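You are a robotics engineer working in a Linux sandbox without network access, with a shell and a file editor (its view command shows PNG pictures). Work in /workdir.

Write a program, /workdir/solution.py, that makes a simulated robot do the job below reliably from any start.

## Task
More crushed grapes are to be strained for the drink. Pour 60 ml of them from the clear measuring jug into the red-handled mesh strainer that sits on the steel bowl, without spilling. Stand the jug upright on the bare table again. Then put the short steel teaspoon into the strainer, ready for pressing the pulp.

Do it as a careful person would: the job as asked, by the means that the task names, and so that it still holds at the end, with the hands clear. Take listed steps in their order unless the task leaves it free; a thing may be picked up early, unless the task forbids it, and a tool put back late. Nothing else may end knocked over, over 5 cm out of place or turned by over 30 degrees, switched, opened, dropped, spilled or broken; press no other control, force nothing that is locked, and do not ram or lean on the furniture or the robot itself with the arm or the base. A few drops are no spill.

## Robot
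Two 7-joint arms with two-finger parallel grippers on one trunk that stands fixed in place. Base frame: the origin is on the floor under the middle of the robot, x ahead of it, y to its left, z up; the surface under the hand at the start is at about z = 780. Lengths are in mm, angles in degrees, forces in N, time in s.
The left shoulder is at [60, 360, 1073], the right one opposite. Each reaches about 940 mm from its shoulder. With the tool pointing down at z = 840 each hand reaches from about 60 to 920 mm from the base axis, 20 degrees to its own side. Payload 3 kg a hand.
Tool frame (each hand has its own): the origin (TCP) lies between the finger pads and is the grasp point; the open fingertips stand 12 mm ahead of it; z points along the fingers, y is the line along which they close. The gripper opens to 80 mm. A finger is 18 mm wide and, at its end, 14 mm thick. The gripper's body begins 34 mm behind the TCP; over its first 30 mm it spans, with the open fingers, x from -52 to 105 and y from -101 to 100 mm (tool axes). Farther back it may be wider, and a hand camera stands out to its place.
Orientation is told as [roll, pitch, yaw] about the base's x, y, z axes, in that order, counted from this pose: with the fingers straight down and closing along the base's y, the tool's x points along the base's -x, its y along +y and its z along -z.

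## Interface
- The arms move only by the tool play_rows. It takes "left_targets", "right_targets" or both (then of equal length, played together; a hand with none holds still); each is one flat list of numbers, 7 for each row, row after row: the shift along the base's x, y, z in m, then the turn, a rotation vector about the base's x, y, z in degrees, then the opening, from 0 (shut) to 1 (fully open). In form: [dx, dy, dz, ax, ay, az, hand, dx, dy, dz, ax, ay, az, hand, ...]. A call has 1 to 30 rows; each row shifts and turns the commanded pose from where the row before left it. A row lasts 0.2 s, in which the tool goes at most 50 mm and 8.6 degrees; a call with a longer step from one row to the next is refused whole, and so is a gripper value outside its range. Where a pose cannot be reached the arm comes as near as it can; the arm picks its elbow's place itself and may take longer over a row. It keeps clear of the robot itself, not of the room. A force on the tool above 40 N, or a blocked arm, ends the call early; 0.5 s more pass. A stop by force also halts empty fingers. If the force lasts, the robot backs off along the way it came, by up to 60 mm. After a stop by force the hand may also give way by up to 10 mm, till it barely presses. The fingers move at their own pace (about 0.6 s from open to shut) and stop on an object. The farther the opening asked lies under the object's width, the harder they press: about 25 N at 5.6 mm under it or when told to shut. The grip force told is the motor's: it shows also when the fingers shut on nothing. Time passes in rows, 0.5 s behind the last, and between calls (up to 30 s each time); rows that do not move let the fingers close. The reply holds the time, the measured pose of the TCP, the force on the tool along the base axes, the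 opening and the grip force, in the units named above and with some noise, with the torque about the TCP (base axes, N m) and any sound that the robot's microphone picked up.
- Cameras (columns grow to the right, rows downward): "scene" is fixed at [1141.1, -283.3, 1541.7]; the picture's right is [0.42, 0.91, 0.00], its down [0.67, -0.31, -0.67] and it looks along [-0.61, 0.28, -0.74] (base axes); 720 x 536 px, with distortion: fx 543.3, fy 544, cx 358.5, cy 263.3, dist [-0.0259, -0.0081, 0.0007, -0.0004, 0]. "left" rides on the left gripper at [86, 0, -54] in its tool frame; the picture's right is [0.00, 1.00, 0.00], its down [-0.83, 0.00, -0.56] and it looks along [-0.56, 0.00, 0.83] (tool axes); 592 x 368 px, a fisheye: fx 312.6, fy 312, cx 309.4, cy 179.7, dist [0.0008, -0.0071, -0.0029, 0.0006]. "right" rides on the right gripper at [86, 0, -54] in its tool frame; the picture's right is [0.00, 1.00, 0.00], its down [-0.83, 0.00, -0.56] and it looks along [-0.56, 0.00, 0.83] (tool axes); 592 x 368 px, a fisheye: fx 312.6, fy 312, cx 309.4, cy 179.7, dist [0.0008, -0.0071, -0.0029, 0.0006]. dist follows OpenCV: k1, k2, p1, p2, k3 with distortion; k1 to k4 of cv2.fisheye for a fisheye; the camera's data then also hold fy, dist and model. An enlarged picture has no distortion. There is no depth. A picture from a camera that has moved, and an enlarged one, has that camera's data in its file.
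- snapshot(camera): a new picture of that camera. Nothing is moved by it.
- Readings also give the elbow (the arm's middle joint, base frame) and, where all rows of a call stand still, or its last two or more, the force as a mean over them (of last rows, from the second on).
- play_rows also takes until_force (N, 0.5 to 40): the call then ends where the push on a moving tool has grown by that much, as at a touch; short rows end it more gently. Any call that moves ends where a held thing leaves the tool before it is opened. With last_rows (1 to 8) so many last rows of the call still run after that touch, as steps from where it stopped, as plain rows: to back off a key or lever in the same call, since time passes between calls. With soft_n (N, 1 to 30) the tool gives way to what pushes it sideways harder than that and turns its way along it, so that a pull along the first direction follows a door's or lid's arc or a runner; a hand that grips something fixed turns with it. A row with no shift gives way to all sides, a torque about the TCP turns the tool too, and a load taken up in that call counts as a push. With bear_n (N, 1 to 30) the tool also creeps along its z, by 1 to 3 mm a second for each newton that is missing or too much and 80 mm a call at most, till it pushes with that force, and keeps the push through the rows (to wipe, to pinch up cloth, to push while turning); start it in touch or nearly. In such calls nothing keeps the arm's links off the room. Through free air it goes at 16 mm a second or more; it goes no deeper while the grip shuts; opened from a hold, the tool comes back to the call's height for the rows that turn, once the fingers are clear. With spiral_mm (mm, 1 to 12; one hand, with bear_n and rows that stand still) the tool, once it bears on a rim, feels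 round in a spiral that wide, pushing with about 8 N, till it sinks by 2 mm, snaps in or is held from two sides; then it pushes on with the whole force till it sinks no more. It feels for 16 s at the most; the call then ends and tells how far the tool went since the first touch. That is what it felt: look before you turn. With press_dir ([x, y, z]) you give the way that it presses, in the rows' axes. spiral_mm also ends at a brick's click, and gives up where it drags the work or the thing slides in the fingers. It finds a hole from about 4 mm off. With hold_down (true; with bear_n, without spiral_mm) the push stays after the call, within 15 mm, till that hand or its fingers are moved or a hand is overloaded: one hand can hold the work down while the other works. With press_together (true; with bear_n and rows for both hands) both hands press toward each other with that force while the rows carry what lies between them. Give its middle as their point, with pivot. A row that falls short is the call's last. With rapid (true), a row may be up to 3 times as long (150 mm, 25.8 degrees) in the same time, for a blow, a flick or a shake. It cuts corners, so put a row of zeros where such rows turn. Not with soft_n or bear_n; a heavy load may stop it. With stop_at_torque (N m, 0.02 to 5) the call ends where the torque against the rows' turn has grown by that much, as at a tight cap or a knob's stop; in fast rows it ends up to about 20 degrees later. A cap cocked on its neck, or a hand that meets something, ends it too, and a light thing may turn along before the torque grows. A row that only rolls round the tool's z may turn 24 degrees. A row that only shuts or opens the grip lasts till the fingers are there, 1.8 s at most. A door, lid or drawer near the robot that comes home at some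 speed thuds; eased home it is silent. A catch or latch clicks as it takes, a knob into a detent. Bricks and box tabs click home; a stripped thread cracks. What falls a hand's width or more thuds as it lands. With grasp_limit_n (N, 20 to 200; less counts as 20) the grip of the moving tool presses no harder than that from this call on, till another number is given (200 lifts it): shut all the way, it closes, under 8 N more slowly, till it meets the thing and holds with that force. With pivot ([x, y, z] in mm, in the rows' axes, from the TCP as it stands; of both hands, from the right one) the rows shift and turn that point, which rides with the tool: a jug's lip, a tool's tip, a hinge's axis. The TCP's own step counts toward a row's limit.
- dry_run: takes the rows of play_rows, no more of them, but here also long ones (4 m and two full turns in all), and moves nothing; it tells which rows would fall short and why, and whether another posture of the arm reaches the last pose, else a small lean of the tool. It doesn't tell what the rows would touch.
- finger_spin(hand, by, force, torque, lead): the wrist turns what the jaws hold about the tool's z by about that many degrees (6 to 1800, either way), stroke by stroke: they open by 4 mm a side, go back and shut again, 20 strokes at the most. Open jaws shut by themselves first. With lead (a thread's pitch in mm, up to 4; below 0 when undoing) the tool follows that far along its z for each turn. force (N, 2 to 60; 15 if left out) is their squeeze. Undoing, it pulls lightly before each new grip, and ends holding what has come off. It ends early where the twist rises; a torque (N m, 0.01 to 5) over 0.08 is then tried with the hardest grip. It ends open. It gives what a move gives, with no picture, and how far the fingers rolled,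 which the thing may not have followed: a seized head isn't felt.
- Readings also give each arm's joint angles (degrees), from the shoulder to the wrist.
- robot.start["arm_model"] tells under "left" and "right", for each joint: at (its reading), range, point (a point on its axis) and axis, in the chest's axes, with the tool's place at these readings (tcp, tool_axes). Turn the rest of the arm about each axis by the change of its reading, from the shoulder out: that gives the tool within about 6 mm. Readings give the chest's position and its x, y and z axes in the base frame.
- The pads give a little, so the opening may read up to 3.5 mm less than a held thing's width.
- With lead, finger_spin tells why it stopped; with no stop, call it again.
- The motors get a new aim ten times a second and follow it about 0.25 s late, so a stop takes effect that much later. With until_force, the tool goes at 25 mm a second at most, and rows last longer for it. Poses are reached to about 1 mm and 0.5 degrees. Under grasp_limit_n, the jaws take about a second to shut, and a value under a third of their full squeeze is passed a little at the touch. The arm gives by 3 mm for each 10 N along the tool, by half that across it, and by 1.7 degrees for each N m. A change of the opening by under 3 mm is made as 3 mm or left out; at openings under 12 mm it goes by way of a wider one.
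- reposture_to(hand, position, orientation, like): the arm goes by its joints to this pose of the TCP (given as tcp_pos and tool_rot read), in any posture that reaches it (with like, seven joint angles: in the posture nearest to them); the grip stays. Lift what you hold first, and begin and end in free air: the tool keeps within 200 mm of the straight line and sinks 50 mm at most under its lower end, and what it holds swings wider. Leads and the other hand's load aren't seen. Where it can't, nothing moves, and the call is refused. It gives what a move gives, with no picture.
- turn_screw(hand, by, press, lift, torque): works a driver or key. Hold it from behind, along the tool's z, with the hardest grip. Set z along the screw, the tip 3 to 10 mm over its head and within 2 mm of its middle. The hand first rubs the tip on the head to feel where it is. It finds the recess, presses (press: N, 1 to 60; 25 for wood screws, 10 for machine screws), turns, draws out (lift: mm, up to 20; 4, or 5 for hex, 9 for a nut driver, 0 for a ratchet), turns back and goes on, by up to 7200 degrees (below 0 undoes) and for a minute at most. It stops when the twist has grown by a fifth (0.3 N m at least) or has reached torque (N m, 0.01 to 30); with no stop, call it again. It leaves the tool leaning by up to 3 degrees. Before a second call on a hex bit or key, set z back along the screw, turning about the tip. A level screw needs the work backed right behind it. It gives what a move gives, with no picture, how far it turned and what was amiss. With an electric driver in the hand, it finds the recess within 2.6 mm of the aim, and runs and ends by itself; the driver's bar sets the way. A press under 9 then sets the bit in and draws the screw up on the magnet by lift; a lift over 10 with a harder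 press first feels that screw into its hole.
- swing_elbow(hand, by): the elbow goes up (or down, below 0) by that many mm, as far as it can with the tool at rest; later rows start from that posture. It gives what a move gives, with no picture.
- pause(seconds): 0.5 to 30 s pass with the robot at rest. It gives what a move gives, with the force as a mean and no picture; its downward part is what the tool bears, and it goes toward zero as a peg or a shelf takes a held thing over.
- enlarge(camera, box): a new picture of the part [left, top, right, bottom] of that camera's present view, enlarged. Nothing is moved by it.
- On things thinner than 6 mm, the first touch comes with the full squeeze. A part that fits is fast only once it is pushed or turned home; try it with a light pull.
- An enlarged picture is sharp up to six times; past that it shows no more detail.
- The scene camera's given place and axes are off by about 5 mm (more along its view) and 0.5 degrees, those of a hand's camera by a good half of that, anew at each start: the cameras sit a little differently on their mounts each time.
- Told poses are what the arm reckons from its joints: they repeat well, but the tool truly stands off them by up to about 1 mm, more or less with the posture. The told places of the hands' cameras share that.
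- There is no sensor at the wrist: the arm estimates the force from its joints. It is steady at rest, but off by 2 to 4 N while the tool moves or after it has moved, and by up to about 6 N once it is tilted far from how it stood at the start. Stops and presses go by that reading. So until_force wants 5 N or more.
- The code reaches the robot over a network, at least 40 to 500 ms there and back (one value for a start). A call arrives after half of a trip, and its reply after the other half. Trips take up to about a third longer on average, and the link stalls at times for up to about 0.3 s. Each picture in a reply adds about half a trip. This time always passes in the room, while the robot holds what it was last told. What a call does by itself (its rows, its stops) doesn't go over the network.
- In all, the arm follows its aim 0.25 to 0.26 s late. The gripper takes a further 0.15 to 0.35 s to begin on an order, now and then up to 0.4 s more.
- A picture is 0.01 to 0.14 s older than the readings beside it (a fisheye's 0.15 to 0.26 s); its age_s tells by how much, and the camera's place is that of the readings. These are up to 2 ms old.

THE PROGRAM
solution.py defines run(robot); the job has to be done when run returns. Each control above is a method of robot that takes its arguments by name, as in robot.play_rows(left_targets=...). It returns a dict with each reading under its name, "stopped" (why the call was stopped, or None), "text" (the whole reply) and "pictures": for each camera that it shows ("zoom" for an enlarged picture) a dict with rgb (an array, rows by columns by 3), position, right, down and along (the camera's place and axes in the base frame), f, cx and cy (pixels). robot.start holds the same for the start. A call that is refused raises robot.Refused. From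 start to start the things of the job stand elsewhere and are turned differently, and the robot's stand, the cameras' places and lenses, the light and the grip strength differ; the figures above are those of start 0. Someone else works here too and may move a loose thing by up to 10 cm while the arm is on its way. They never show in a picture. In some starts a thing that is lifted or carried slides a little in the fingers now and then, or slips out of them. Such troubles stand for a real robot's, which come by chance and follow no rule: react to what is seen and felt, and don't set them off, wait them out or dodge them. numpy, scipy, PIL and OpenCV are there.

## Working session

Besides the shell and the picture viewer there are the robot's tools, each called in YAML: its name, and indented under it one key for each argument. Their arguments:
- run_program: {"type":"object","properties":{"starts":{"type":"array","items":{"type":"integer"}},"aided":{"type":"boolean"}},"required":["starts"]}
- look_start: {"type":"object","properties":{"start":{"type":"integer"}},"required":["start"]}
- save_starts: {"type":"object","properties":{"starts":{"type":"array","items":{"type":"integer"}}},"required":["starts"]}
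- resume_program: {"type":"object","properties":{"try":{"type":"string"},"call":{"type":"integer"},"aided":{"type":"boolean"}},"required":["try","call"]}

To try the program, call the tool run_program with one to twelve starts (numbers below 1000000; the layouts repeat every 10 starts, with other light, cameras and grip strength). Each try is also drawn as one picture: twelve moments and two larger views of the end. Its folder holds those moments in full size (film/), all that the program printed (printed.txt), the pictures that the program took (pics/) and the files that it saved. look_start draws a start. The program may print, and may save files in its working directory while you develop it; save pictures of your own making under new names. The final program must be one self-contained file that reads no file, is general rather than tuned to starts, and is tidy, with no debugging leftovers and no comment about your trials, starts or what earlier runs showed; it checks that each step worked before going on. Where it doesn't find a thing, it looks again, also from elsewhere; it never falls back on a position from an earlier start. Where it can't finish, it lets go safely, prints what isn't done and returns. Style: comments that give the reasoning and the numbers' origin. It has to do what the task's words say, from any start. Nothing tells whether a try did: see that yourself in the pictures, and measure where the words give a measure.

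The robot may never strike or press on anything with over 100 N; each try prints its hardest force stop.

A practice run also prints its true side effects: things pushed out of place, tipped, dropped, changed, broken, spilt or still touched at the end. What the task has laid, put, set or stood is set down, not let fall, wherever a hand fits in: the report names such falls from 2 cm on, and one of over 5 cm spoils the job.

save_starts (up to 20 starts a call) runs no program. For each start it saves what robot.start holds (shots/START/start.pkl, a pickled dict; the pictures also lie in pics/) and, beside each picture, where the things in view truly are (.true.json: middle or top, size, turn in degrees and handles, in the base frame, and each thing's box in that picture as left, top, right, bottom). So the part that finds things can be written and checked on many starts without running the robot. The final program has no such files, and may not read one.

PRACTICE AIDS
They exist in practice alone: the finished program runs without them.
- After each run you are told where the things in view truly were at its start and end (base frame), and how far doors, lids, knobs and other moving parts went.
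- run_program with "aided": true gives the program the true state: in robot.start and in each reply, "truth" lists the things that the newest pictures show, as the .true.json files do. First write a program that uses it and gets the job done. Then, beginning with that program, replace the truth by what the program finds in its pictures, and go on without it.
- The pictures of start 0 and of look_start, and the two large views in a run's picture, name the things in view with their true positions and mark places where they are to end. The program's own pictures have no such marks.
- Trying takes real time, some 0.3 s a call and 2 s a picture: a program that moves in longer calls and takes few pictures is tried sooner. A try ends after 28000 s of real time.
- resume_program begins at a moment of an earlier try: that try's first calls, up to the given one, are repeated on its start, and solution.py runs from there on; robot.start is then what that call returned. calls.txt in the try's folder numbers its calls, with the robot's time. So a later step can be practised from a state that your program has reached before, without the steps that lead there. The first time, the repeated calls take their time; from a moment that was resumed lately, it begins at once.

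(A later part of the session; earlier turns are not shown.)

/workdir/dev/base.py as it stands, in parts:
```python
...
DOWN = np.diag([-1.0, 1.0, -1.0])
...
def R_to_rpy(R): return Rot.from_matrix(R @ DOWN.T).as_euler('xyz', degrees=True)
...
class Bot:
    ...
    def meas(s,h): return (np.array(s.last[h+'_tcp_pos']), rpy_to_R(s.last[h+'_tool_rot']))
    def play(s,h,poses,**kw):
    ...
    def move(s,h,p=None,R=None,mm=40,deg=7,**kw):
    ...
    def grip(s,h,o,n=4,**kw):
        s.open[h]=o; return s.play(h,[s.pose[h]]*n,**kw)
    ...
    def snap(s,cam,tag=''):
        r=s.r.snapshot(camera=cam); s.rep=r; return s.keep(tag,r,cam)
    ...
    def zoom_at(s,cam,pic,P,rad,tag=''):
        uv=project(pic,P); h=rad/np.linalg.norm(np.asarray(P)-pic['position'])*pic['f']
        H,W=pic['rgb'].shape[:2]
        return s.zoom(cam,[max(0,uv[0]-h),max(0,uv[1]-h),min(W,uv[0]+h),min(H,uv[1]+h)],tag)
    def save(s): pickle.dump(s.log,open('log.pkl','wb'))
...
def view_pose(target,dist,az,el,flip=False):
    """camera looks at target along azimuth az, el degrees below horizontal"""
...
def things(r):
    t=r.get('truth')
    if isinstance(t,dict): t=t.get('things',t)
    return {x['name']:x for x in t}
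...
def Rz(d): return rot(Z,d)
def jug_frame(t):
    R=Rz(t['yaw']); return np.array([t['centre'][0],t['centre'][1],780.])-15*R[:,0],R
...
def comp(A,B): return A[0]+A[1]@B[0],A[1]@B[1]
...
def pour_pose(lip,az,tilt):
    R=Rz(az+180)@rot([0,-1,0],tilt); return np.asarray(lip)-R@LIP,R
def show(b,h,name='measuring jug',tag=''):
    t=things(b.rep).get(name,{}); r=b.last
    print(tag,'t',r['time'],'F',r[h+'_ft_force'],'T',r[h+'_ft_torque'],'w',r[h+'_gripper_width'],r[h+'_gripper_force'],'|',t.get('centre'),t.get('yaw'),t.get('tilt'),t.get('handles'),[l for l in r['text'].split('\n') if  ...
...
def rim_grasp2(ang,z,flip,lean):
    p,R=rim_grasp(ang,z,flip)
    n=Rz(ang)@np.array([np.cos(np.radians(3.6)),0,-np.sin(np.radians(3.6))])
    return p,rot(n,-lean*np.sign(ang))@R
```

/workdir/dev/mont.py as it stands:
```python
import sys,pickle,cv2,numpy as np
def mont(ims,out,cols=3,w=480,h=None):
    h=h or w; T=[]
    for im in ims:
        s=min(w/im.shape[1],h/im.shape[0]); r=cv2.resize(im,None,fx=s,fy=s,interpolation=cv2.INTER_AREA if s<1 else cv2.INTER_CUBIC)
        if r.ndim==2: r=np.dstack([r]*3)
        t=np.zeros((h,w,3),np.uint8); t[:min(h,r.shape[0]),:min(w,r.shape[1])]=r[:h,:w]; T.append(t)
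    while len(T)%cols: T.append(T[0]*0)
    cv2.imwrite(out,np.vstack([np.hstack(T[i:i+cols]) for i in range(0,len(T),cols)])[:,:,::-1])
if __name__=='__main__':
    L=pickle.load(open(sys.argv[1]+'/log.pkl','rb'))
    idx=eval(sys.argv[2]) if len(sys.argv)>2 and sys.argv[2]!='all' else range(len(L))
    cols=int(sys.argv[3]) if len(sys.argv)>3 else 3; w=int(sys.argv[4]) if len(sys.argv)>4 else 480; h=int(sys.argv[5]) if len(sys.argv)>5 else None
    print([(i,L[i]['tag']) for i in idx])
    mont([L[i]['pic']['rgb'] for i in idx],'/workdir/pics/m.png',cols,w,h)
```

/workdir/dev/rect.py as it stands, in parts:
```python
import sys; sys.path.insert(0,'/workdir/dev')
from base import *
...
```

```bash
cd /workdir && cat > dev/e5.py <<'EOF'
def run(robot):
    b=Bot(robot); H='left'; O='right'
    T=things(robot.start)
    JF=jug_frame(T['measuring jug']); S=np.array(T['mesh strainer']['centre'])+[59,-20,20]
    G=rim_grasp2(-33.75,130,1,30)
    p,R=comp(JF,G); print(R_to_rpy(R))
    SC=S+[730-802,670-51,0]
    b.open[H]=0.35
    b.move(H,p+[0,0,120],R); b.move(H,p,R,mm=15)
    b.snap(H,'pre'); show(b,H)
    b.grip(H,0,6)
    b.snap(H,'shut'); show(b,H)
    if not b.move(H,p+[0,0,110],R,mm=10): return
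    b.snap(H,'lift'); show(b,H)
    az=80; d=Rz(az)[:,0]
    lip=S-d*10
    def pose(t):
        J=pour_pose([lip[0],lip[1],0],az,t)
        low=comp(J,(np.array([-51,0,0]),np.eye(3)))[0][2]
        z=max(S[2]+35, S[2]+25-low-max(0,t-40)*1.2)
        return comp(pour_pose([lip[0],lip[1],z],az,t),G)
    b.move(H,*pose(20),mm=15,deg=3)
    b.play(H,[pose(t) for t in np.arange(22,65,2)])
    b.move(O,*view_pose(S+[0,0,50]-d*50,380,35,20))
    pic=b.snap(O,'w'); sc=b.snap('scene','w')
    for t in range(66,80,1):
        b.play(H,[pose(t-.5),pose(t)]+[pose(t)]*3)
        b.zoom_at(O,pic,S+[0,0,30]-d*50,120,str(t)); show(b,H,tag=t); b.snap(H,str(t))
    for k in range(4):
        b.play(H,[pose(t)]*8); b.zoom_at(O,pic,S+[0,0,30]-d*50,120,'hold'); b.snap(H,str(t))
    b.zoom_at('scene',sc,S+[0,0,30]-d*50,150,'t')
    print(b.last[H+'_joint angles'])
    b.play(H,[pose(t) for t in np.arange(77,19,-3)])
    b.move(O,[450,-300,1100],DOWN)
    q,Q=comp((np.array([SC[0]+20,SC[1],799.]),Rz(-80)),G)
    b.move(H,q+[0,0,90],Q,mm=20); b.move(H,q+[0,0,10],Q,mm=20); b.move(H,q+[0,0,-5],Q,mm=2,until_force=6)
    b.grip(H,0.35,10); b.move(H,q+[0,0,70]); b.move(H,[SC[0]-90,SC[1],1020],DOWN); pic=b.snap(H,'w'); b.zoom_at(H,pic,[SC[0]-80,SC[1],800],60,'weight')
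    b.save()
EOF
cat dev/base.py dev/e5.py > solution.py
```

```text
(no output)
```

run_program:
  starts: [4]
  aided: true

```text
start 4: the program ran to its end; ended at 89 s after 78 calls; force stops 0; side effects: none; picture: runs/007_start4/film.png
truly, at the start (base frame, mm): measuring jug middle [466.0, 187.0, 852.0], turned -101.0 degrees; mesh strainer middle [743.0, 71.0, 830.0], turned -112.0 degrees; dark wooden table top [820.0, 50.0, 780.0], turned -90.0 degrees; teaspoon middle [462.0, -296.0, 784.0], turned 176.0 degrees; ice cube middle [653.0, -317.0, 792.0], turned 148.0 degrees; ice cube middle [664.0, -289.0, 792.0], turned -104.0 degrees; ice cube middle [690.0, -267.0, 792.0], turned 102.0 degrees; ice cube middle [666.0, -352.0, 792.0], turned 147.0 degrees; ice dish middle [695.0, -315.0, 798.0], turned -90.0 degrees; ice cube middle [695.0, -328.0, 792.0], turned 132.0 degrees; ice cube middle [706.0, -296.0, 792.0], turned 146.0 degrees; ice cube middle [701.0, -361.0, 792.0], turned -140.0 degrees; black grape middle [674.0, 390.0, 791.0], turned -83.0 degrees; ice cube middle [740.0, -301.0, 792.0], turned 3.0 degrees; ice cube middle [733.0, -340.0, 792.0], turned -3.0 degrees; black grape middle [706.0, 385.0, 791.0], turned 39.0 degrees
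truly, at the end (base frame, mm): measuring jug middle [750.0, 659.0, 870.0], turned -79.0 degrees; mesh strainer middle [743.0, 71.0, 830.0], turned -112.0 degrees; dark wooden table top [820.0, 50.0, 780.0], turned -90.0 degrees; teaspoon middle [462.0, -296.0, 784.0], turned 176.0 degrees; kitchen scale tare button middle [641.0, 615.0, 799.0], slid to -0.0 (shut 0.0, open 2.0); kitchen scale middle [727.0, 669.0, 789.0], turned -90.0 degrees; black grape middle [700.0, 471.0, 790.0], turned 12.0 degrees; black grape middle [678.0, 457.0, 790.0], turned 144.0 degrees; black grape middle [732.0, 467.0, 791.0], turned -5.0 degrees; black grape middle [660.0, 441.0, 791.0], turned 67.0 degrees; black grape middle [705.0, 445.0, 790.0], turned -19.0 degrees; black grape middle [751.0, 448.0, 790.0], turned -170.0 degrees; grape dish middle [710.0, 425.0, 798.0], turned -90.0 degrees; black grape middle [730.0, 431.0, 791.0], turned -44.0 degrees; black grape middle [665.0, 414.0, 790.0], turned -174.0 degrees; black grape middle [707.0, 418.0, 791.0], turned 119.0 degrees
truly, parts that move: kitchen scale tare button slides from 0 (shut) to 2 (open) mm: -0 at the start, -0 to -0 on the way, -0 at the end
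[  4.15510138 -29.93474614 -46.82618447]
 t 4.6 F [1.5, 2.7, -2.6] T [-0.39, 0.07, -0.12] w 27.5 0.0 | [466.0, 187.0, 852.0] -101.0 0 [[450.0, 108.0, 860.0]] []
 t 7.1 F [1.6, 2.0, -3.5] T [-0.3, -0.05, -0.31] w 3.4 22.3 | [466.0, 186.0, 853.0] -102.0 0 [[449.0, 107.0, 860.0]] []
 t 10.2 F [1.6, 1.5, -4.8] T [-0.39, 0.26, -0.27] w 3.4 22.0 | [465.0, 185.0, 962.0] -102.0 2 [[449.0, 106.0, 971.0]] []
66 t 25.9 F [5.2, 6.2, -5.6] T [-0.07, 0.01, -0.6] w 3.1 22.2 | [784.0, -62.0, 934.0] -100.0 66 [[779.0, -87.0, 1010.0]] []
67 t 28.0 F [6.1, 5.3, -5.5] T [0.17, 0.07, -0.67] w 3.1 22.0 | [784.0, -61.0, 936.0] -100.0 67 [[780.0, -85.0, 1013.0]] []
68 t 30.1 F [5.5, 6.2, -5.3] T [-0.07, 0.02, -0.57] w 3.1 22.1 | [784.0, -59.0, 937.0] -100.0 68 [[780.0, -83.0, 1015.0]] []
69 t 32.2 F [4.5, 5.3, -6.1] T [-0.11, 0.01, -0.73] w 3.1 22.1 | [784.0, -59.0, 939.0] -100.0 69 [[780.0, -81.0, 1017.0]] []
70 t 34.4 F [6.2, 6.0, -5.5] T [-0.1, -0.13, -0.8] w 3.1 22.0 | [785.0, -57.0, 941.0] -100.0 70 [[781.0, -78.0, 1019.0]] []
71 t 36.5 F [5.3, 6.1, -6.3] T [-0.02, -0.01, -0.72] w 3.1 22.0 | [785.0, -57.0, 943.0] -101.0 71 [[781.0, -76.0, 1021.0]] []
72 t 38.6 F [6.3, 5.5, -5.3] T [-0.06, -0.03, -0.54] w 3.1 21.8 | [785.0, -56.0, 944.0] -100.0 72 [[782.0, -74.0, 1023.0]] []
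73 t 40.7 F [5.5, 7.7, -4.2] T [0.08, 0.0, -0.79] w 3.1 22.5 | [786.0, -55.0, 946.0] -101.0 73 [[783.0, -72.0, 1025.0]] []
74 t 42.8 F [5.1, 4.7, -5.5] T [0.07, -0.08, -0.62] w 3.1 21.9 | [786.0, -54.0, 948.0] -100.0 74 [[783.0, -69.0, 1027.0]] []
75 t 44.9 F [4.2, 6.1, -6.7] T [-0.14, 0.0, -0.62] w 3.1 22.3 | [786.0, -52.0, 949.0] -100.0 75 [[783.0, -66.0, 1028.0]] []
76 t 47.1 F [5.5, 6.5, -6.3] T [0.02, -0.02, -0.69] w 3.1 22.0 | [786.0, -51.0, 951.0] -100.0 76 [[784.0, -63.0, 1031.0]] []
77 t 49.2 F [5.2, 6.2, -5.6] T [0.04, -0.17, -0.63] w 3.1 21.9 | [786.0, -50.0, 952.0] -100.0 77 [[784.0, -61.0, 1032.0]] []
78 t 51.3 F [5.9, 6.6, -5.8] T [0.05, -0.18, -0.88] w 3.1 21.6 | [787.0, -48.0, 955.0] -100.0 78 [[785.0, -58.0, 1035.0]] []
79 t 53.4 F [5.9, 5.9, -5.1] T [0.24, -0.09, -0.68] w 3.1 22.5 | [787.0, -47.0, 956.0] -100.0 79 [[786.0, -56.0, 1036.0]] []
[0.7, 44.1, 19.3, 89.8, 106.4, 61.5, -87.6]
off by left 6.2 0.9 [-4.0, 31.5, -21.3, 101.6, 56.1, 35.4, -87.7]
STOPPED stopped in row 3 (left hand): the force on the tool changed by as much as was asked; the commanded pose now lies on the row's line, as far along as the tool got
off by left 20.2 0.9 [-4.1, 31.4, -21.2, 101.7, 56.0, 35.4, -87.6]
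```

```bash
cd /workdir/runs/007_start4 && python3 - <<'EOF'
import pickle,sys,numpy as np,cv2
sys.path.insert(0,'/workdir/dev')
from mont import mont
L=pickle.load(open('log.pkl','rb'))
z=[l for l in L if l['pic']['rgb'].shape[0] not in (368,536)]
ims=[]
for l in z[3:]:
    im=l['pic']['rgb'][::-1,::-1].copy() if l['tag']!='t' else l['pic']['rgb'].copy(); cv2.putText(im,l['tag'],(10,40),0,1.3,(0,255,0),3); ims.append(im)
ims=[ims[i] for i in (0,2,3,4,5,6,8,10,11,12,15,16)]
mont(ims,'/workdir/pics/m.png',4,430)
EOF
```

```text
(no output)
```

View /workdir/pics/m.png

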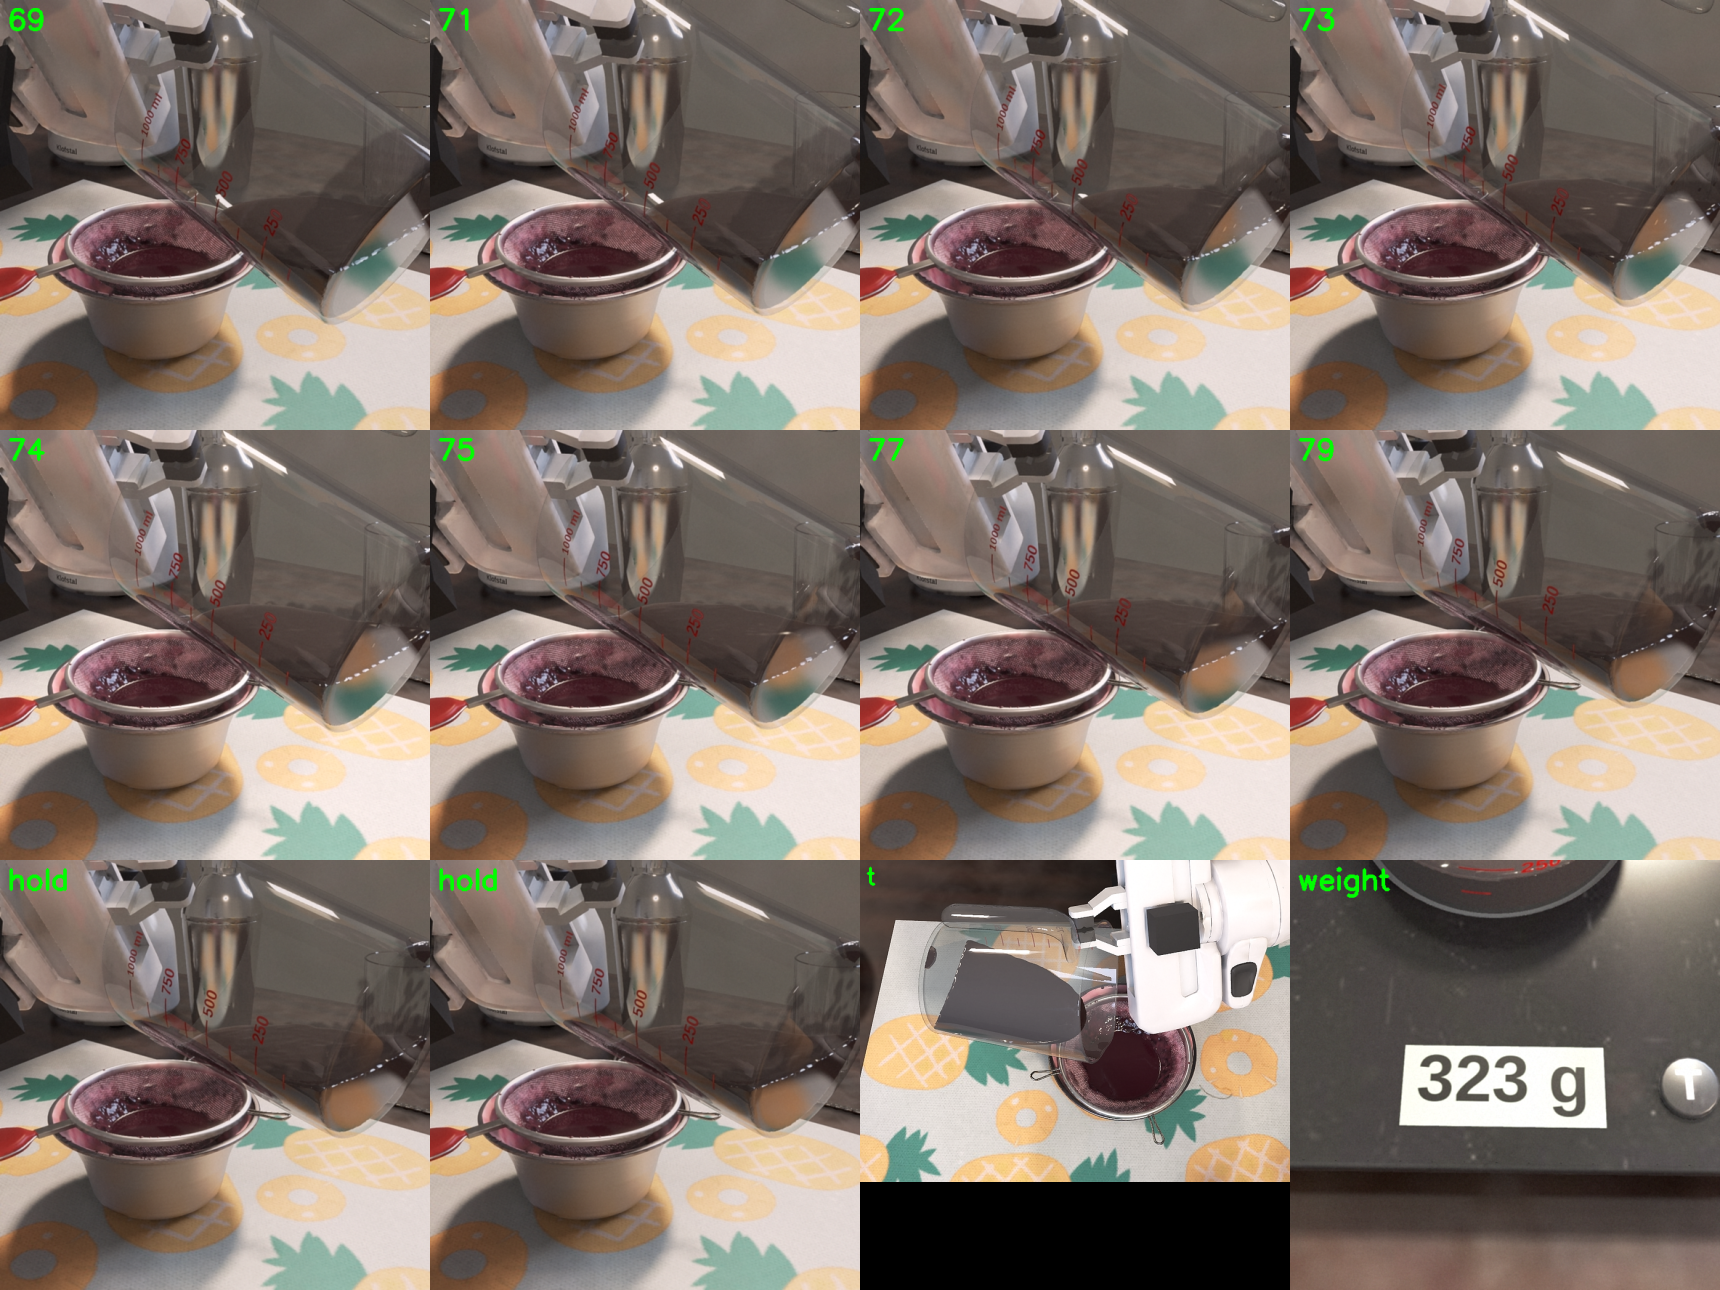

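```bash
cd /workdir && sed -n 60,70p runs/007_start4/calls.txt | tr '\n' ';'; cat > dev/e6.py <<'EOF'
def run(robot):
    b=Bot(robot); H='left'; O='right'
    S=np.array([802,51,850.])
    G=rim_grasp2(-33.75,130,1,30)
    SC=S+[730-802,670-51,0]
    az=80; d=Rz(az)[:,0]
    lip=S-d*10
    def pose(t):
        J=pour_pose([lip[0],lip[1],0],az,t)
        low=comp(J,(np.array([-51,0,0]),np.eye(3)))[0][2]
        z=max(S[2]+35, S[2]+25-low-max(0,t-40)*1.2)
        return comp(pour_pose([lip[0],lip[1],z],az,t),G)
    b.move(O,*view_pose(S+[0,0,70]-d*60,330,10,12))
    pic=b.snap(O,'w'); sc=b.snap('scene','w')
    for t in range(80,91,1):
        b.play(H,[pose(t-.5),pose(t)]+[pose(t)]*3)
        b.zoom_at(O,pic,S+[0,0,50]-d*60,120,str(t)); show(b,H,tag=t); b.snap(H,str(t)); b.zoom_at('scene',sc,S+[0,0,30]-d*50,110,'t')
    for k in range(4):
        b.play(H,[pose(t)]*8); b.zoom_at(O,pic,S+[0,0,50]-d*60,120,'hold'); b.snap(H,str(t)); b.zoom_at('scene',sc,S+[0,0,30]-d*50,110,'t')
    print(b.last[H+'_joint angles'])
    b.play(H,[pose(t) for t in np.arange(88,59,-2)])
    b.zoom_at(O,pic,S+[0,0,50]-d*60,120,'back60')
    b.play(H,[pose(t) for t in np.arange(57,-1,-3)])
    b.zoom_at(O,pic,S+[0,0,50]-d*60,120,'back0'); show(b,H)
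    b.move(O,[450,-300,1100],DOWN)
    q,Q=comp((np.array([SC[0]+20,SC[1],799.]),Rz(-80)),G)
    b.move(H,q+[0,0,90],Q,mm=20); b.snap(H,'w'); show(b,H); print(b.meas(H)[0],q); b.move(H,q+[0,0,30],Q,mm=20); b.move(H,q+[0,0,-5],Q,mm=2,until_force=6)
    b.snap(H,'w'); show(b,H); print(b.meas(H)[0],q)
    b.grip(H,0.35,10); b.move(H,q+[0,0,70]); b.move(H,[SC[0]-90,SC[1],1020],DOWN); pic=b.snap(H,'w'); b.zoom_at(H,pic,[SC[0]-80,SC[1],800],60,'weight')
    b.save()
EOF
cat dev/base.py dev/e6.py > solution.py
```

```text
60 59.2 s snapshot;61 61.6 s play_rows;62 61.7 s enlarge;63 61.9 s snapshot;64 64.3 s play_rows;65 64.4 s enlarge;66 64.6 s snapshot;67 64.9 s enlarge;68 69.6 s play_rows;69 71.9 s play_rows;70 78.5 s play_rows;
```

resume_program:
  try: "runs/007_start4"
  call: 65
  aided: true

```text
start 4: the program ran to its end; ended at 135 s after 79 calls; force stops 0; side effects: none; picture: runs/008_start4/film.png
truly, at the start (base frame, mm): measuring jug middle [466.0, 187.0, 852.0], turned -101.0 degrees; mesh strainer middle [743.0, 71.0, 830.0], turned -112.0 degrees; dark wooden table top [820.0, 50.0, 780.0], turned -90.0 degrees; teaspoon middle [462.0, -296.0, 784.0], turned 176.0 degrees; ice cube middle [653.0, -317.0, 792.0], turned 148.0 degrees; ice cube middle [664.0, -289.0, 792.0], turned -104.0 degrees; ice cube middle [690.0, -267.0, 792.0], turned 102.0 degrees; ice cube middle [666.0, -352.0, 792.0], turned 147.0 degrees; ice dish middle [695.0, -315.0, 798.0], turned -90.0 degrees; ice cube middle [695.0, -328.0, 792.0], turned 132.0 degrees; ice cube middle [706.0, -296.0, 792.0], turned 146.0 degrees; ice cube middle [701.0, -361.0, 792.0], turned -140.0 degrees; black grape middle [674.0, 390.0, 791.0], turned -83.0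 degrees; ice cube middle [740.0, -301.0, 792.0], turned 3.0 degrees; ice cube middle [733.0, -340.0, 792.0], turned -3.0 degrees; black grape middle [706.0, 385.0, 791.0], turned 39.0 degrees
truly, at the end (base frame, mm): measuring jug middle [741.0, 654.0, 870.0], turned -82.0 degrees; mesh strainer middle [743.0, 71.0, 830.0], turned -112.0 degrees; dark wooden table top [820.0, 50.0, 780.0], turned -90.0 degrees; teaspoon middle [462.0, -296.0, 784.0], turned 176.0 degrees; kitchen scale tare button middle [644.0, 615.0, 799.0], slid to -0.0 (shut 0.0, open 2.0); kitchen scale middle [730.0, 670.0, 789.0], turned -90.0 degrees; black grape middle [700.0, 471.0, 790.0], turned 12.0 degrees; steel bowl middle [795.0, 48.0, 812.0], turned -90.0 degrees; black grape middle [678.0, 457.0, 790.0], turned 144.0 degrees; black grape middle [732.0, 467.0, 791.0], turned -5.0 degrees; black grape middle [660.0, 441.0, 791.0], turned 67.0 degrees; black grape middle [705.0, 445.0, 790.0], turned -19.0 degrees; ice cube middle [690.0, -267.0, 792.0], turned 102.0 degrees; ice cube middle [664.0, -289.0, 792.0], turned -104.0 degrees; pineapple print placemat middle [798.0, 50.0, 781.0], its own corners [[618.0, 310.0, 781.0], [618.0, -210.0, 781.0], [978.0, -210.0, 781.0], [978.0, 310.0, 781.0]], 100% lying open; black grape middle [751.0, 448.0, 790.0], turned -170.0 degrees
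truly, parts that move: kitchen scale tare button slides from 0 (shut) to 2 (open) mm: -0 at the start, -0 to -0 on the way, -0 at the end
80 t 69.0 F [5.3, 5.4, -5.5] T [0.03, -0.07, -0.53] w 3.1 22.0 | [785.0, -46.0, 958.0] -101.0 80 [[784.0, -53.0, 1039.0]] []
81 t 71.4 F [5.8, 6.2, -5.4] T [0.17, -0.04, -0.63] w 3.1 21.3 | [785.0, -45.0, 960.0] -101.0 81 [[784.0, -50.0, 1041.0]] []
82 t 73.7 F [6.2, 6.0, -6.4] T [0.21, -0.31, -0.8] w 3.1 22.3 | [785.0, -43.0, 961.0] -101.0 82 [[784.0, -47.0, 1042.0]] []
83 t 76.0 F [5.8, 6.4, -4.3] T [0.21, -0.2, -0.86] w 3.1 21.6 | [785.0, -42.0, 963.0] -101.0 83 [[785.0, -45.0, 1044.0]] []
84 t 78.4 F [6.1, 6.6, -5.5] T [0.09, -0.16, -0.79] w 3.1 22.4 | [786.0, -40.0, 964.0] -100.0 84 [[786.0, -42.0, 1045.0]] []
85 t 80.8 F [6.7, 6.9, -4.6] T [0.43, -0.13, -0.84] w 3.1 21.9 | [786.0, -40.0, 966.0] -101.0 85 [[786.0, -40.0, 1047.0]] []
86 t 83.1 F [7.2, 6.1, -4.8] T [0.22, -0.24, -0.8] w 3.1 22.3 | [786.0, -38.0, 967.0] -102.0 86 [[786.0, -36.0, 1048.0]] []
87 t 85.5 F [5.5, 7.3, -4.8] T [0.4, -0.1, -0.74] w 3.1 22.4 | [787.0, -37.0, 968.0] -103.0 87 [[787.0, -34.0, 1049.0]] []
88 t 87.9 F [7.3, 5.3, -4.9] T [0.27, -0.08, -0.8] w 3.1 22.4 | [787.0, -35.0, 970.0] -96.0 88 [[788.0, -31.0, 1050.0]] []
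89 t 90.2 F [6.5, 7.2, -4.5] T [0.47, -0.13, -0.81] w 3.1 22.2 | [788.0, -33.0, 972.0] -97.0 89 [[789.0, -28.0, 1052.0]] []
90 t 92.6 F [7.7, 6.2, -4.3] T [0.48, -0.23, -0.86] w 3.1 22.0 | [788.0, -32.0, 972.0] -75.0 90 [[789.0, -26.0, 1053.0]] []
[-3.9, 46.5, 21.7, 90.8, 110.3, 70.3, -87.3]
 t 113.8 F [1.3, 4.2, -5.7] T [-0.71, 0.1, -0.33] w 3.4 21.9 | [779.0, -41.0, 940.0] -100.0 6 [[767.0, -121.0, 944.0]] []
off by right 293.7 44.9 [27.7, 5.2, -0.2, 130.5, -81.6, 12.5, 94.3]
off by left 3.2 1.1 [0.0, 25.1, -27.0, 101.0, 49.4, 42.4, -80.4]
 t 123.2 F [-0.3, 2.1, -7.3] T [-0.45, -0.13, -0.1] w 3.4 21.9 | [747.0, 653.0, 951.0] -80.0 6 [[762.0, 574.0, 956.0]] []
[ 727.8  614.7 1020.7] [726.77912408 617.22654508 929.        ]
STOPPED stopped in row 12 (left hand): the force on the tool changed by as much as was asked; the commanded pose now lies on the row's line, as far along as the tool got
off by left 19.3 1.0 [-1.5, 31.7, -24.3, 102.0, 58.2, 37.3, -88.8]
 t 127.8 F [0.8, 1.6, -4.2] T [-0.43, 0.02, -0.12] w 3.1 22.1 | [748.0, 654.0, 874.0] -80.0 5 [[763.0, 575.0, 878.0]] []
[727.2 615.3 943.2] [726.77912408 617.22654508 929.        ]
```

```bash
cd /workdir/runs/008_start4 && python3 - <<'EOF'
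import pickle,sys,numpy as np,cv2
sys.path.insert(0,'/workdir/dev')
from mont import mont
L=pickle.load(open('log.pkl','rb'))
z=[l for l in L if l['pic']['rgb'].shape[0] not in (368,536) and l['tag']!='t']
ims=[]
for l in z:
    im=l['pic']['rgb'][::-1,::-1].copy(); cv2.putText(im,l['tag'],(10,40),0,1.3,(0,255,0),3); ims.append(im)
ims=[ims[i] for i in (1,3,5,6,7,8,10,11,14,15,16,17)]
mont(ims,'/workdir/pics/m.png',4,430)
z=[l['pic']['rgb'] for l in L if l['tag']=='t']
h=[l['pic']['rgb'] for l in L if l['pic']['rgb'].shape[0]==368 and l['tag']!='w']
mont([z[i] for i in (4,7,10)]+[h[i] for i in (4,7,10)],'/workdir/pics/m2.png',3,560,400)
EOF
```

```text
(no output)
```

View /workdir/pics/m.png

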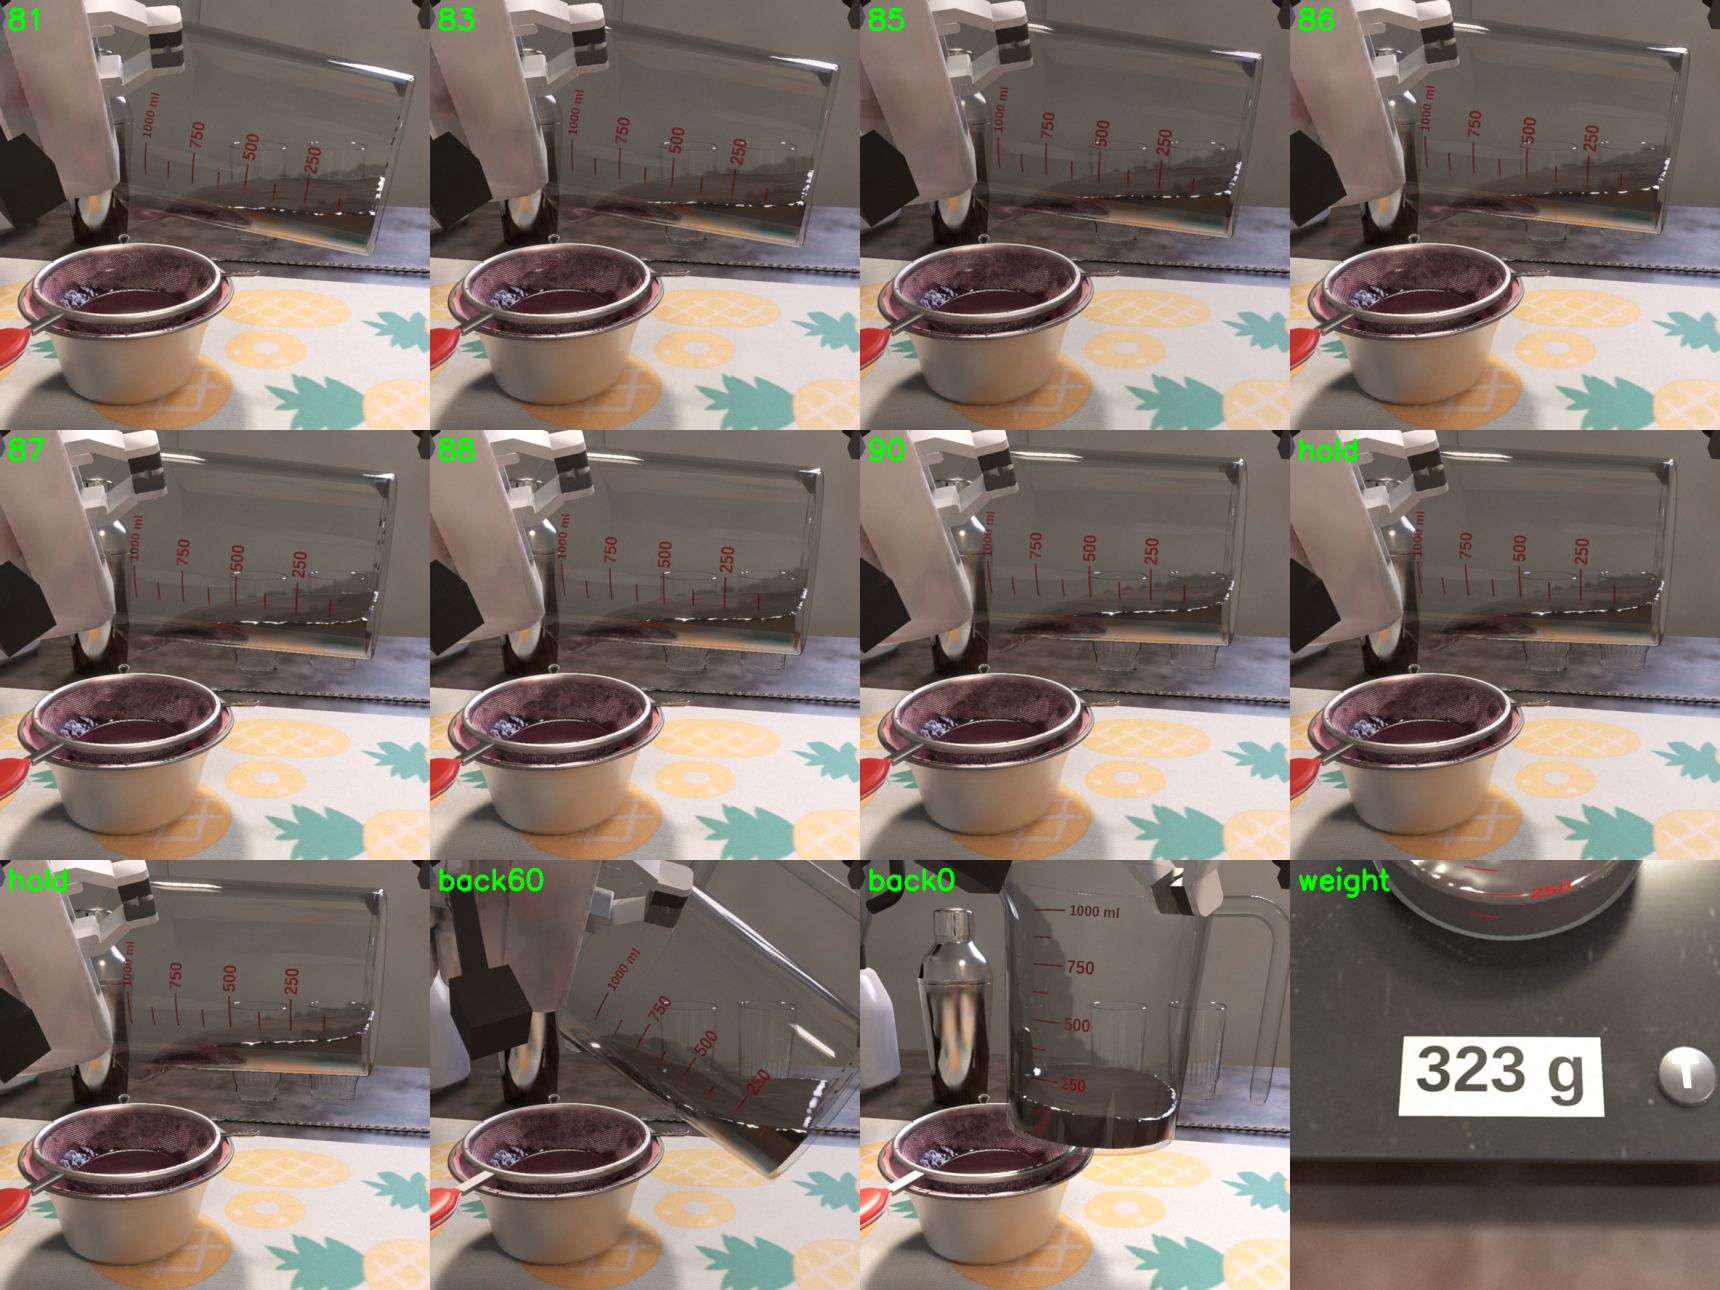

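View /workdir/pics/m2.png

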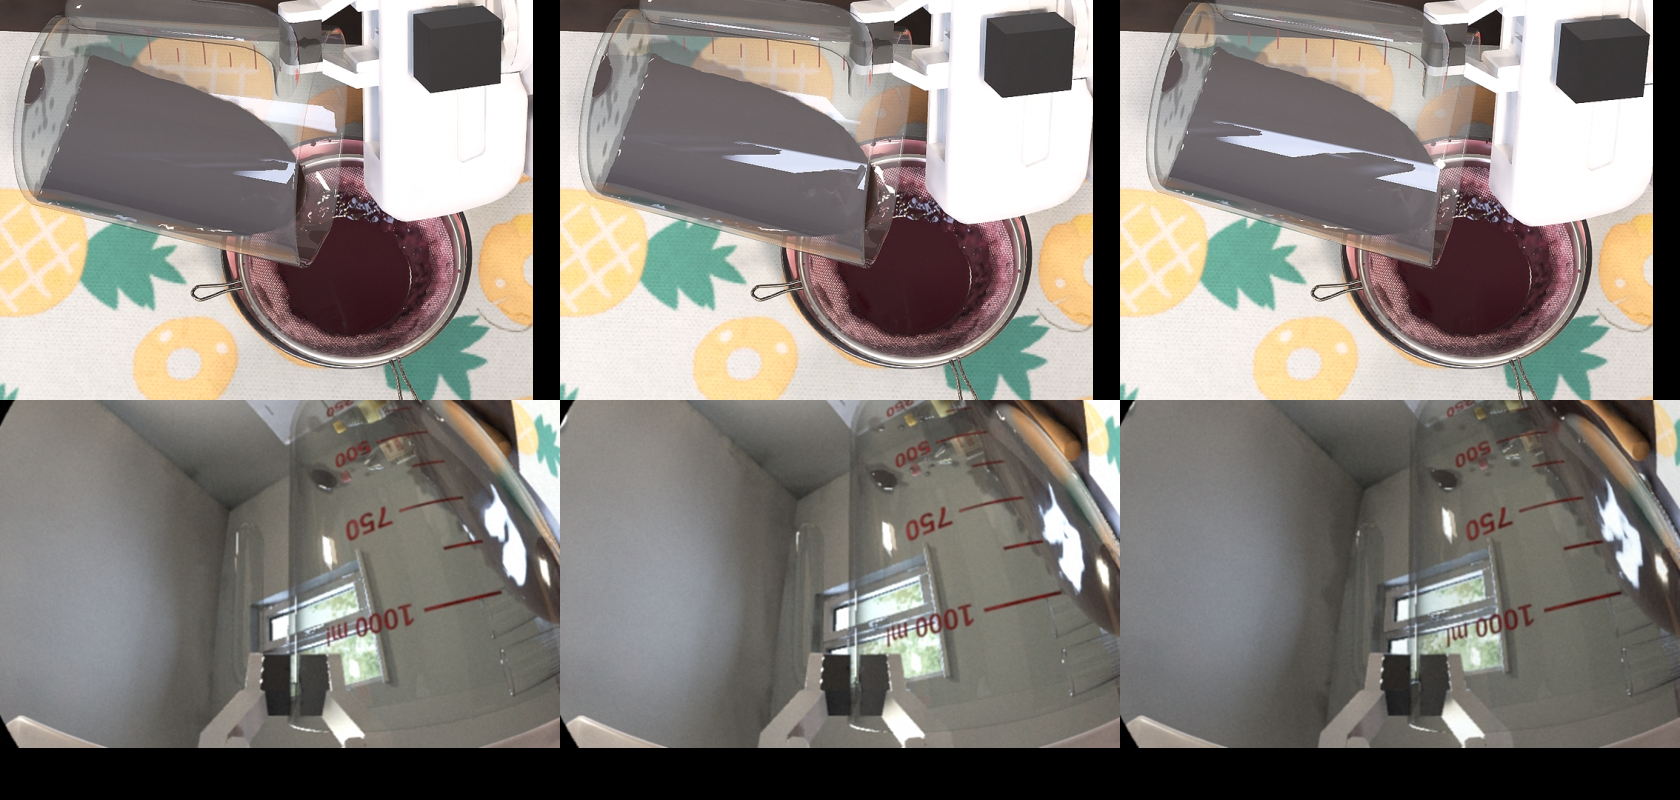

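```bash
cd /workdir && cat >> dev/base.py <<'EOF'
def rel(b,h):
    t=things(b.rep).get('measuring jug')
    if not t: return None
    p,R=b.meas(h)
    return np.round((np.array(t['centre'])-p)@R).tolist(),np.round((np.array(t['handles'][0])-p)@R).tolist()
def show(b,h,name='measuring jug',tag=''):
    t=things(b.rep).get(name,{}); r=b.last
    print(tag,'t',r['time'],'F',r[h+'_ft_force'],'w',r[h+'_gripper_width'],'|',t.get('centre'),t.get('tilt'),rel(b,h),[l for l in r['text'].split('\n') if 'sound' in l or 'heard' in l])
EOF
sed -i 's/for t in range(80,91,1):/for t in list(range(82,92,3))+list(range(92,109,2)):/; s/pose(t-.5),pose(t)/pose(t-1),pose(t)/; s/np.arange(88,59,-2)/np.arange(t-2,59,-2)/' dev/e6.py && sed -i "s/120,'hold'); /120,'hold'); show(b,H); /; s/120,'back60')/120,'back60'); show(b,H)/" dev/e6.py && sed -i "s/    b.play(H,\[pose(t) for t in np.arange(57,-1,-3)\])/    b.move(O,b.pose[O][0]+[-100,-60,0])\n    for t0 in (45,30,15,0):\n        b.play(H,[pose(t) for t in np.arange(t0+12,t0-1,-3)]); b.snap(H,'w'); show(b,H)/" dev/e6.py && cat dev/base.py dev/e6.py > solution.py
```

```text
(no output)
```

resume_program:
  try: "runs/007_start4"
  call: 65
  aided: true

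```text
start 4: the program ran to its end; ended at 148 s after 95 calls; force stops 0; side effects: none; picture: runs/009_start4/film.png
truly, at the start (base frame, mm): measuring jug middle [466.0, 187.0, 852.0], turned -101.0 degrees; mesh strainer middle [743.0, 71.0, 830.0], turned -112.0 degrees; dark wooden table top [820.0, 50.0, 780.0], turned -90.0 degrees; teaspoon middle [462.0, -296.0, 784.0], turned 176.0 degrees; ice cube middle [653.0, -317.0, 792.0], turned 148.0 degrees; ice cube middle [664.0, -289.0, 792.0], turned -104.0 degrees; ice cube middle [690.0, -267.0, 792.0], turned 102.0 degrees; ice cube middle [666.0, -352.0, 792.0], turned 147.0 degrees; ice dish middle [695.0, -315.0, 798.0], turned -90.0 degrees; ice cube middle [695.0, -328.0, 792.0], turned 132.0 degrees; ice cube middle [706.0, -296.0, 792.0], turned 146.0 degrees; ice cube middle [701.0, -361.0, 792.0], turned -140.0 degrees; black grape middle [674.0, 390.0, 791.0], turned -83.0 degrees; ice cube middle [740.0, -301.0, 792.0], turned 3.0 degrees; ice cube middle [733.0, -340.0, 792.0], turned -3.0 degrees; black grape middle [706.0, 385.0, 791.0], turned 39.0 degrees
truly, at the end (base frame, mm): measuring jug middle [757.0, 652.0, 870.0], turned -80.0 degrees; mesh strainer middle [742.0, 71.0, 830.0], turned -112.0 degrees; dark wooden table top [820.0, 50.0, 780.0], turned -90.0 degrees; teaspoon middle [462.0, -296.0, 784.0], turned 176.0 degrees; kitchen scale tare button middle [644.0, 615.0, 799.0], slid to -0.0 (shut 0.0, open 2.0); kitchen scale middle [730.0, 670.0, 789.0], turned -90.0 degrees; black grape middle [700.0, 471.0, 790.0], turned 12.0 degrees; black grape middle [678.0, 457.0, 790.0], turned 144.0 degrees; black grape middle [732.0, 467.0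, 791.0], turned -5.0 degrees; black grape middle [660.0, 441.0, 791.0], turned 67.0 degrees; black grape middle [705.0, 445.0, 790.0], turned -19.0 degrees; black grape middle [751.0, 448.0, 790.0], turned -170.0 degrees; grape dish middle [710.0, 425.0, 798.0], turned -90.0 degrees; black grape middle [730.0, 431.0, 791.0], turned -44.0 degrees; black grape middle [665.0, 414.0, 790.0], turned -174.0 degrees; black grape middle [707.0, 418.0, 791.0], turned 119.0 degrees
truly, parts that move: kitchen scale tare button slides from 0 (shut) to 2 (open) mm: -0 at the start, -0 to -0 on the way, -0 at the end
94 ([24.0, 40.0, 60.0], [-20.0, -26.0, 73.0]) []
96 t 83.1 F [7.5, 7.3, -4.1] w 3.1 | [789.0, -23.0, 980.0] 96 ([24.0, 40.0, 60.0], [-20.0, -26.0, 73.0]) []
98 t 85.5 F [6.8, 6.2, -3.5] w 3.1 | [790.0, -19.0, 982.0] 98 ([24.0, 40.0, 60.0], [-20.0, -26.0, 73.0]) []
100 t 87.9 F [8.5, 5.5, -3.9] w 3.1 | [790.0, -15.0, 984.0] 100 ([24.0, 40.0, 59.0], [-20.0, -26.0, 73.0]) []
102 t 90.2 F [6.4, 5.2, -4.0] w 3.1 | [792.0, -12.0, 986.0] 102 ([23.0, 40.0, 60.0], [-21.0, -26.0, 73.0]) []
104 t 92.6 F [7.4, 7.7, -4.6] w 3.1 | [792.0, -9.0, 988.0] 104 ([24.0, 40.0, 60.0], [-20.0, -27.0, 72.0]) []
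106 t 94.9 F [7.3, 7.5, -3.3] w 3.1 | [793.0, -5.0, 990.0] 106 ([23.0, 40.0, 60.0], [-20.0, -26.0, 73.0]) []
108 t 97.3 F [8.2, 6.8, -2.7] w 3.1 | [793.0, -2.0, 991.0] 108 ([24.0, 40.0, 60.0], [-21.0, -27.0, 73.0]) []
 t 100.3 F [8.1, 6.7, -2.6] w 3.1 | [793.0, -2.0, 991.0] 108 ([24.0, 40.0, 60.0], [-21.0, -27.0, 73.0]) []
 t 103.2 F [8.2, 6.8, -2.5] w 3.1 | [793.0, -2.0, 991.0] 108 ([24.0, 40.0, 60.0], [-21.0, -27.0, 73.0]) []
 t 106.2 F [8.1, 6.8, -2.5] w 3.1 | [793.0, -2.0, 991.0] 108 ([24.0, 40.0, 60.0], [-21.0, -27.0, 73.0]) []
 t 109.1 F [8.1, 6.8, -2.5] w 3.1 | [793.0, -2.0, 991.0] 108 ([24.0, 40.0, 60.0], [-21.0, -27.0, 73.0]) []
[-9.9, 53.8, 25.4, 89.5, 114.9, 83.9, -85.2]
 t 115.3 F [4.1, 5.4, -4.4] w 3.1 | [782.0, -65.0, 945.0] 60 ([23.0, 40.0, 59.0], [-21.0, -27.0, 72.0]) []
 t 118.6 F [3.8, 5.4, -2.9] w 3.1 | [781.0, -72.0, 966.0] 45 ([24.0, 40.0, 60.0], [-21.0, -26.0, 73.0]) []
 t 120.5 F [3.4, 4.5, -5.0] w 3.1 | [782.0, -71.0, 969.0] 30 ([23.0, 40.0, 60.0], [-20.0, -27.0, 73.0]) []
 t 122.4 F [1.6, 4.6, -5.8] w 3.1 | [783.0, -62.0, 959.0] 15 ([24.0, 40.0, 60.0], [-20.0, -26.0, 72.0]) []
 t 124.3 F [0.8, 1.3, -4.6] w 3.1 | [787.0, -46.0, 941.0] 1 ([25.0, 39.0, 63.0], [-20.0, -26.0, 74.0]) []
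 t 124.3 F [0.8, 1.3, -4.6] w 3.1 | [787.0, -46.0, 941.0] 1 ([25.0, 39.0, 63.0], [-20.0, -26.0, 74.0]) []
 t 135.4 F [1.0, 2.5, -4.8] w 3.1 | [755.0, 651.0, 955.0] 1 ([25.0, 40.0, 63.0], [-20.0, -26.0, 74.0]) []
[ 727.6  614.8 1019.4] [726.77912408 617.22654508 929.        ]
STOPPED stopped in row 16 (left hand): the force on the tool changed by as much as was asked; the commanded pose now lies on the row's line, as far along as the tool got
off by left 11.6 0.5 [-1.3, 32.3, -23.9, 102.2, 57.9, 35.5, -89.0]
 t 140.8 F [-0.1, 2.4, -2.0] w 3.1 | [756.0, 652.0, 871.0] 1 ([24.0, 41.0, 64.0], [-20.0, -26.0, 75.0]) []
[727.8 614.6 935.3] [726.77912408 617.22654508 929.        ]
```

```bash
cd /workdir/runs/009_start4 && cat > /workdir/dev/v1.py <<'EOF'
import pickle,sys,numpy as np,cv2
sys.path.insert(0,'/workdir/dev')
from mont import mont
L=pickle.load(open('log.pkl','rb'))
z=[l for l in L if l['pic']['rgb'].shape[0] not in (368,536) and l['tag']!='t']
ims=[]
for l in z:
    im=l['pic']['rgb'][::-1,::-1].copy(); cv2.putText(im,l['tag'],(10,40),0,1.3,(0,255,0),3); ims.append(im)
ims=[ims[i] for i in eval(sys.argv[1])]
mont(ims,'/workdir/pics/m.png',4,430)
EOF
python3 /workdir/dev/v1.py "(4,5,6,7,8,9,10,12,13,16,18,19)"
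```

```text
(no output)
```

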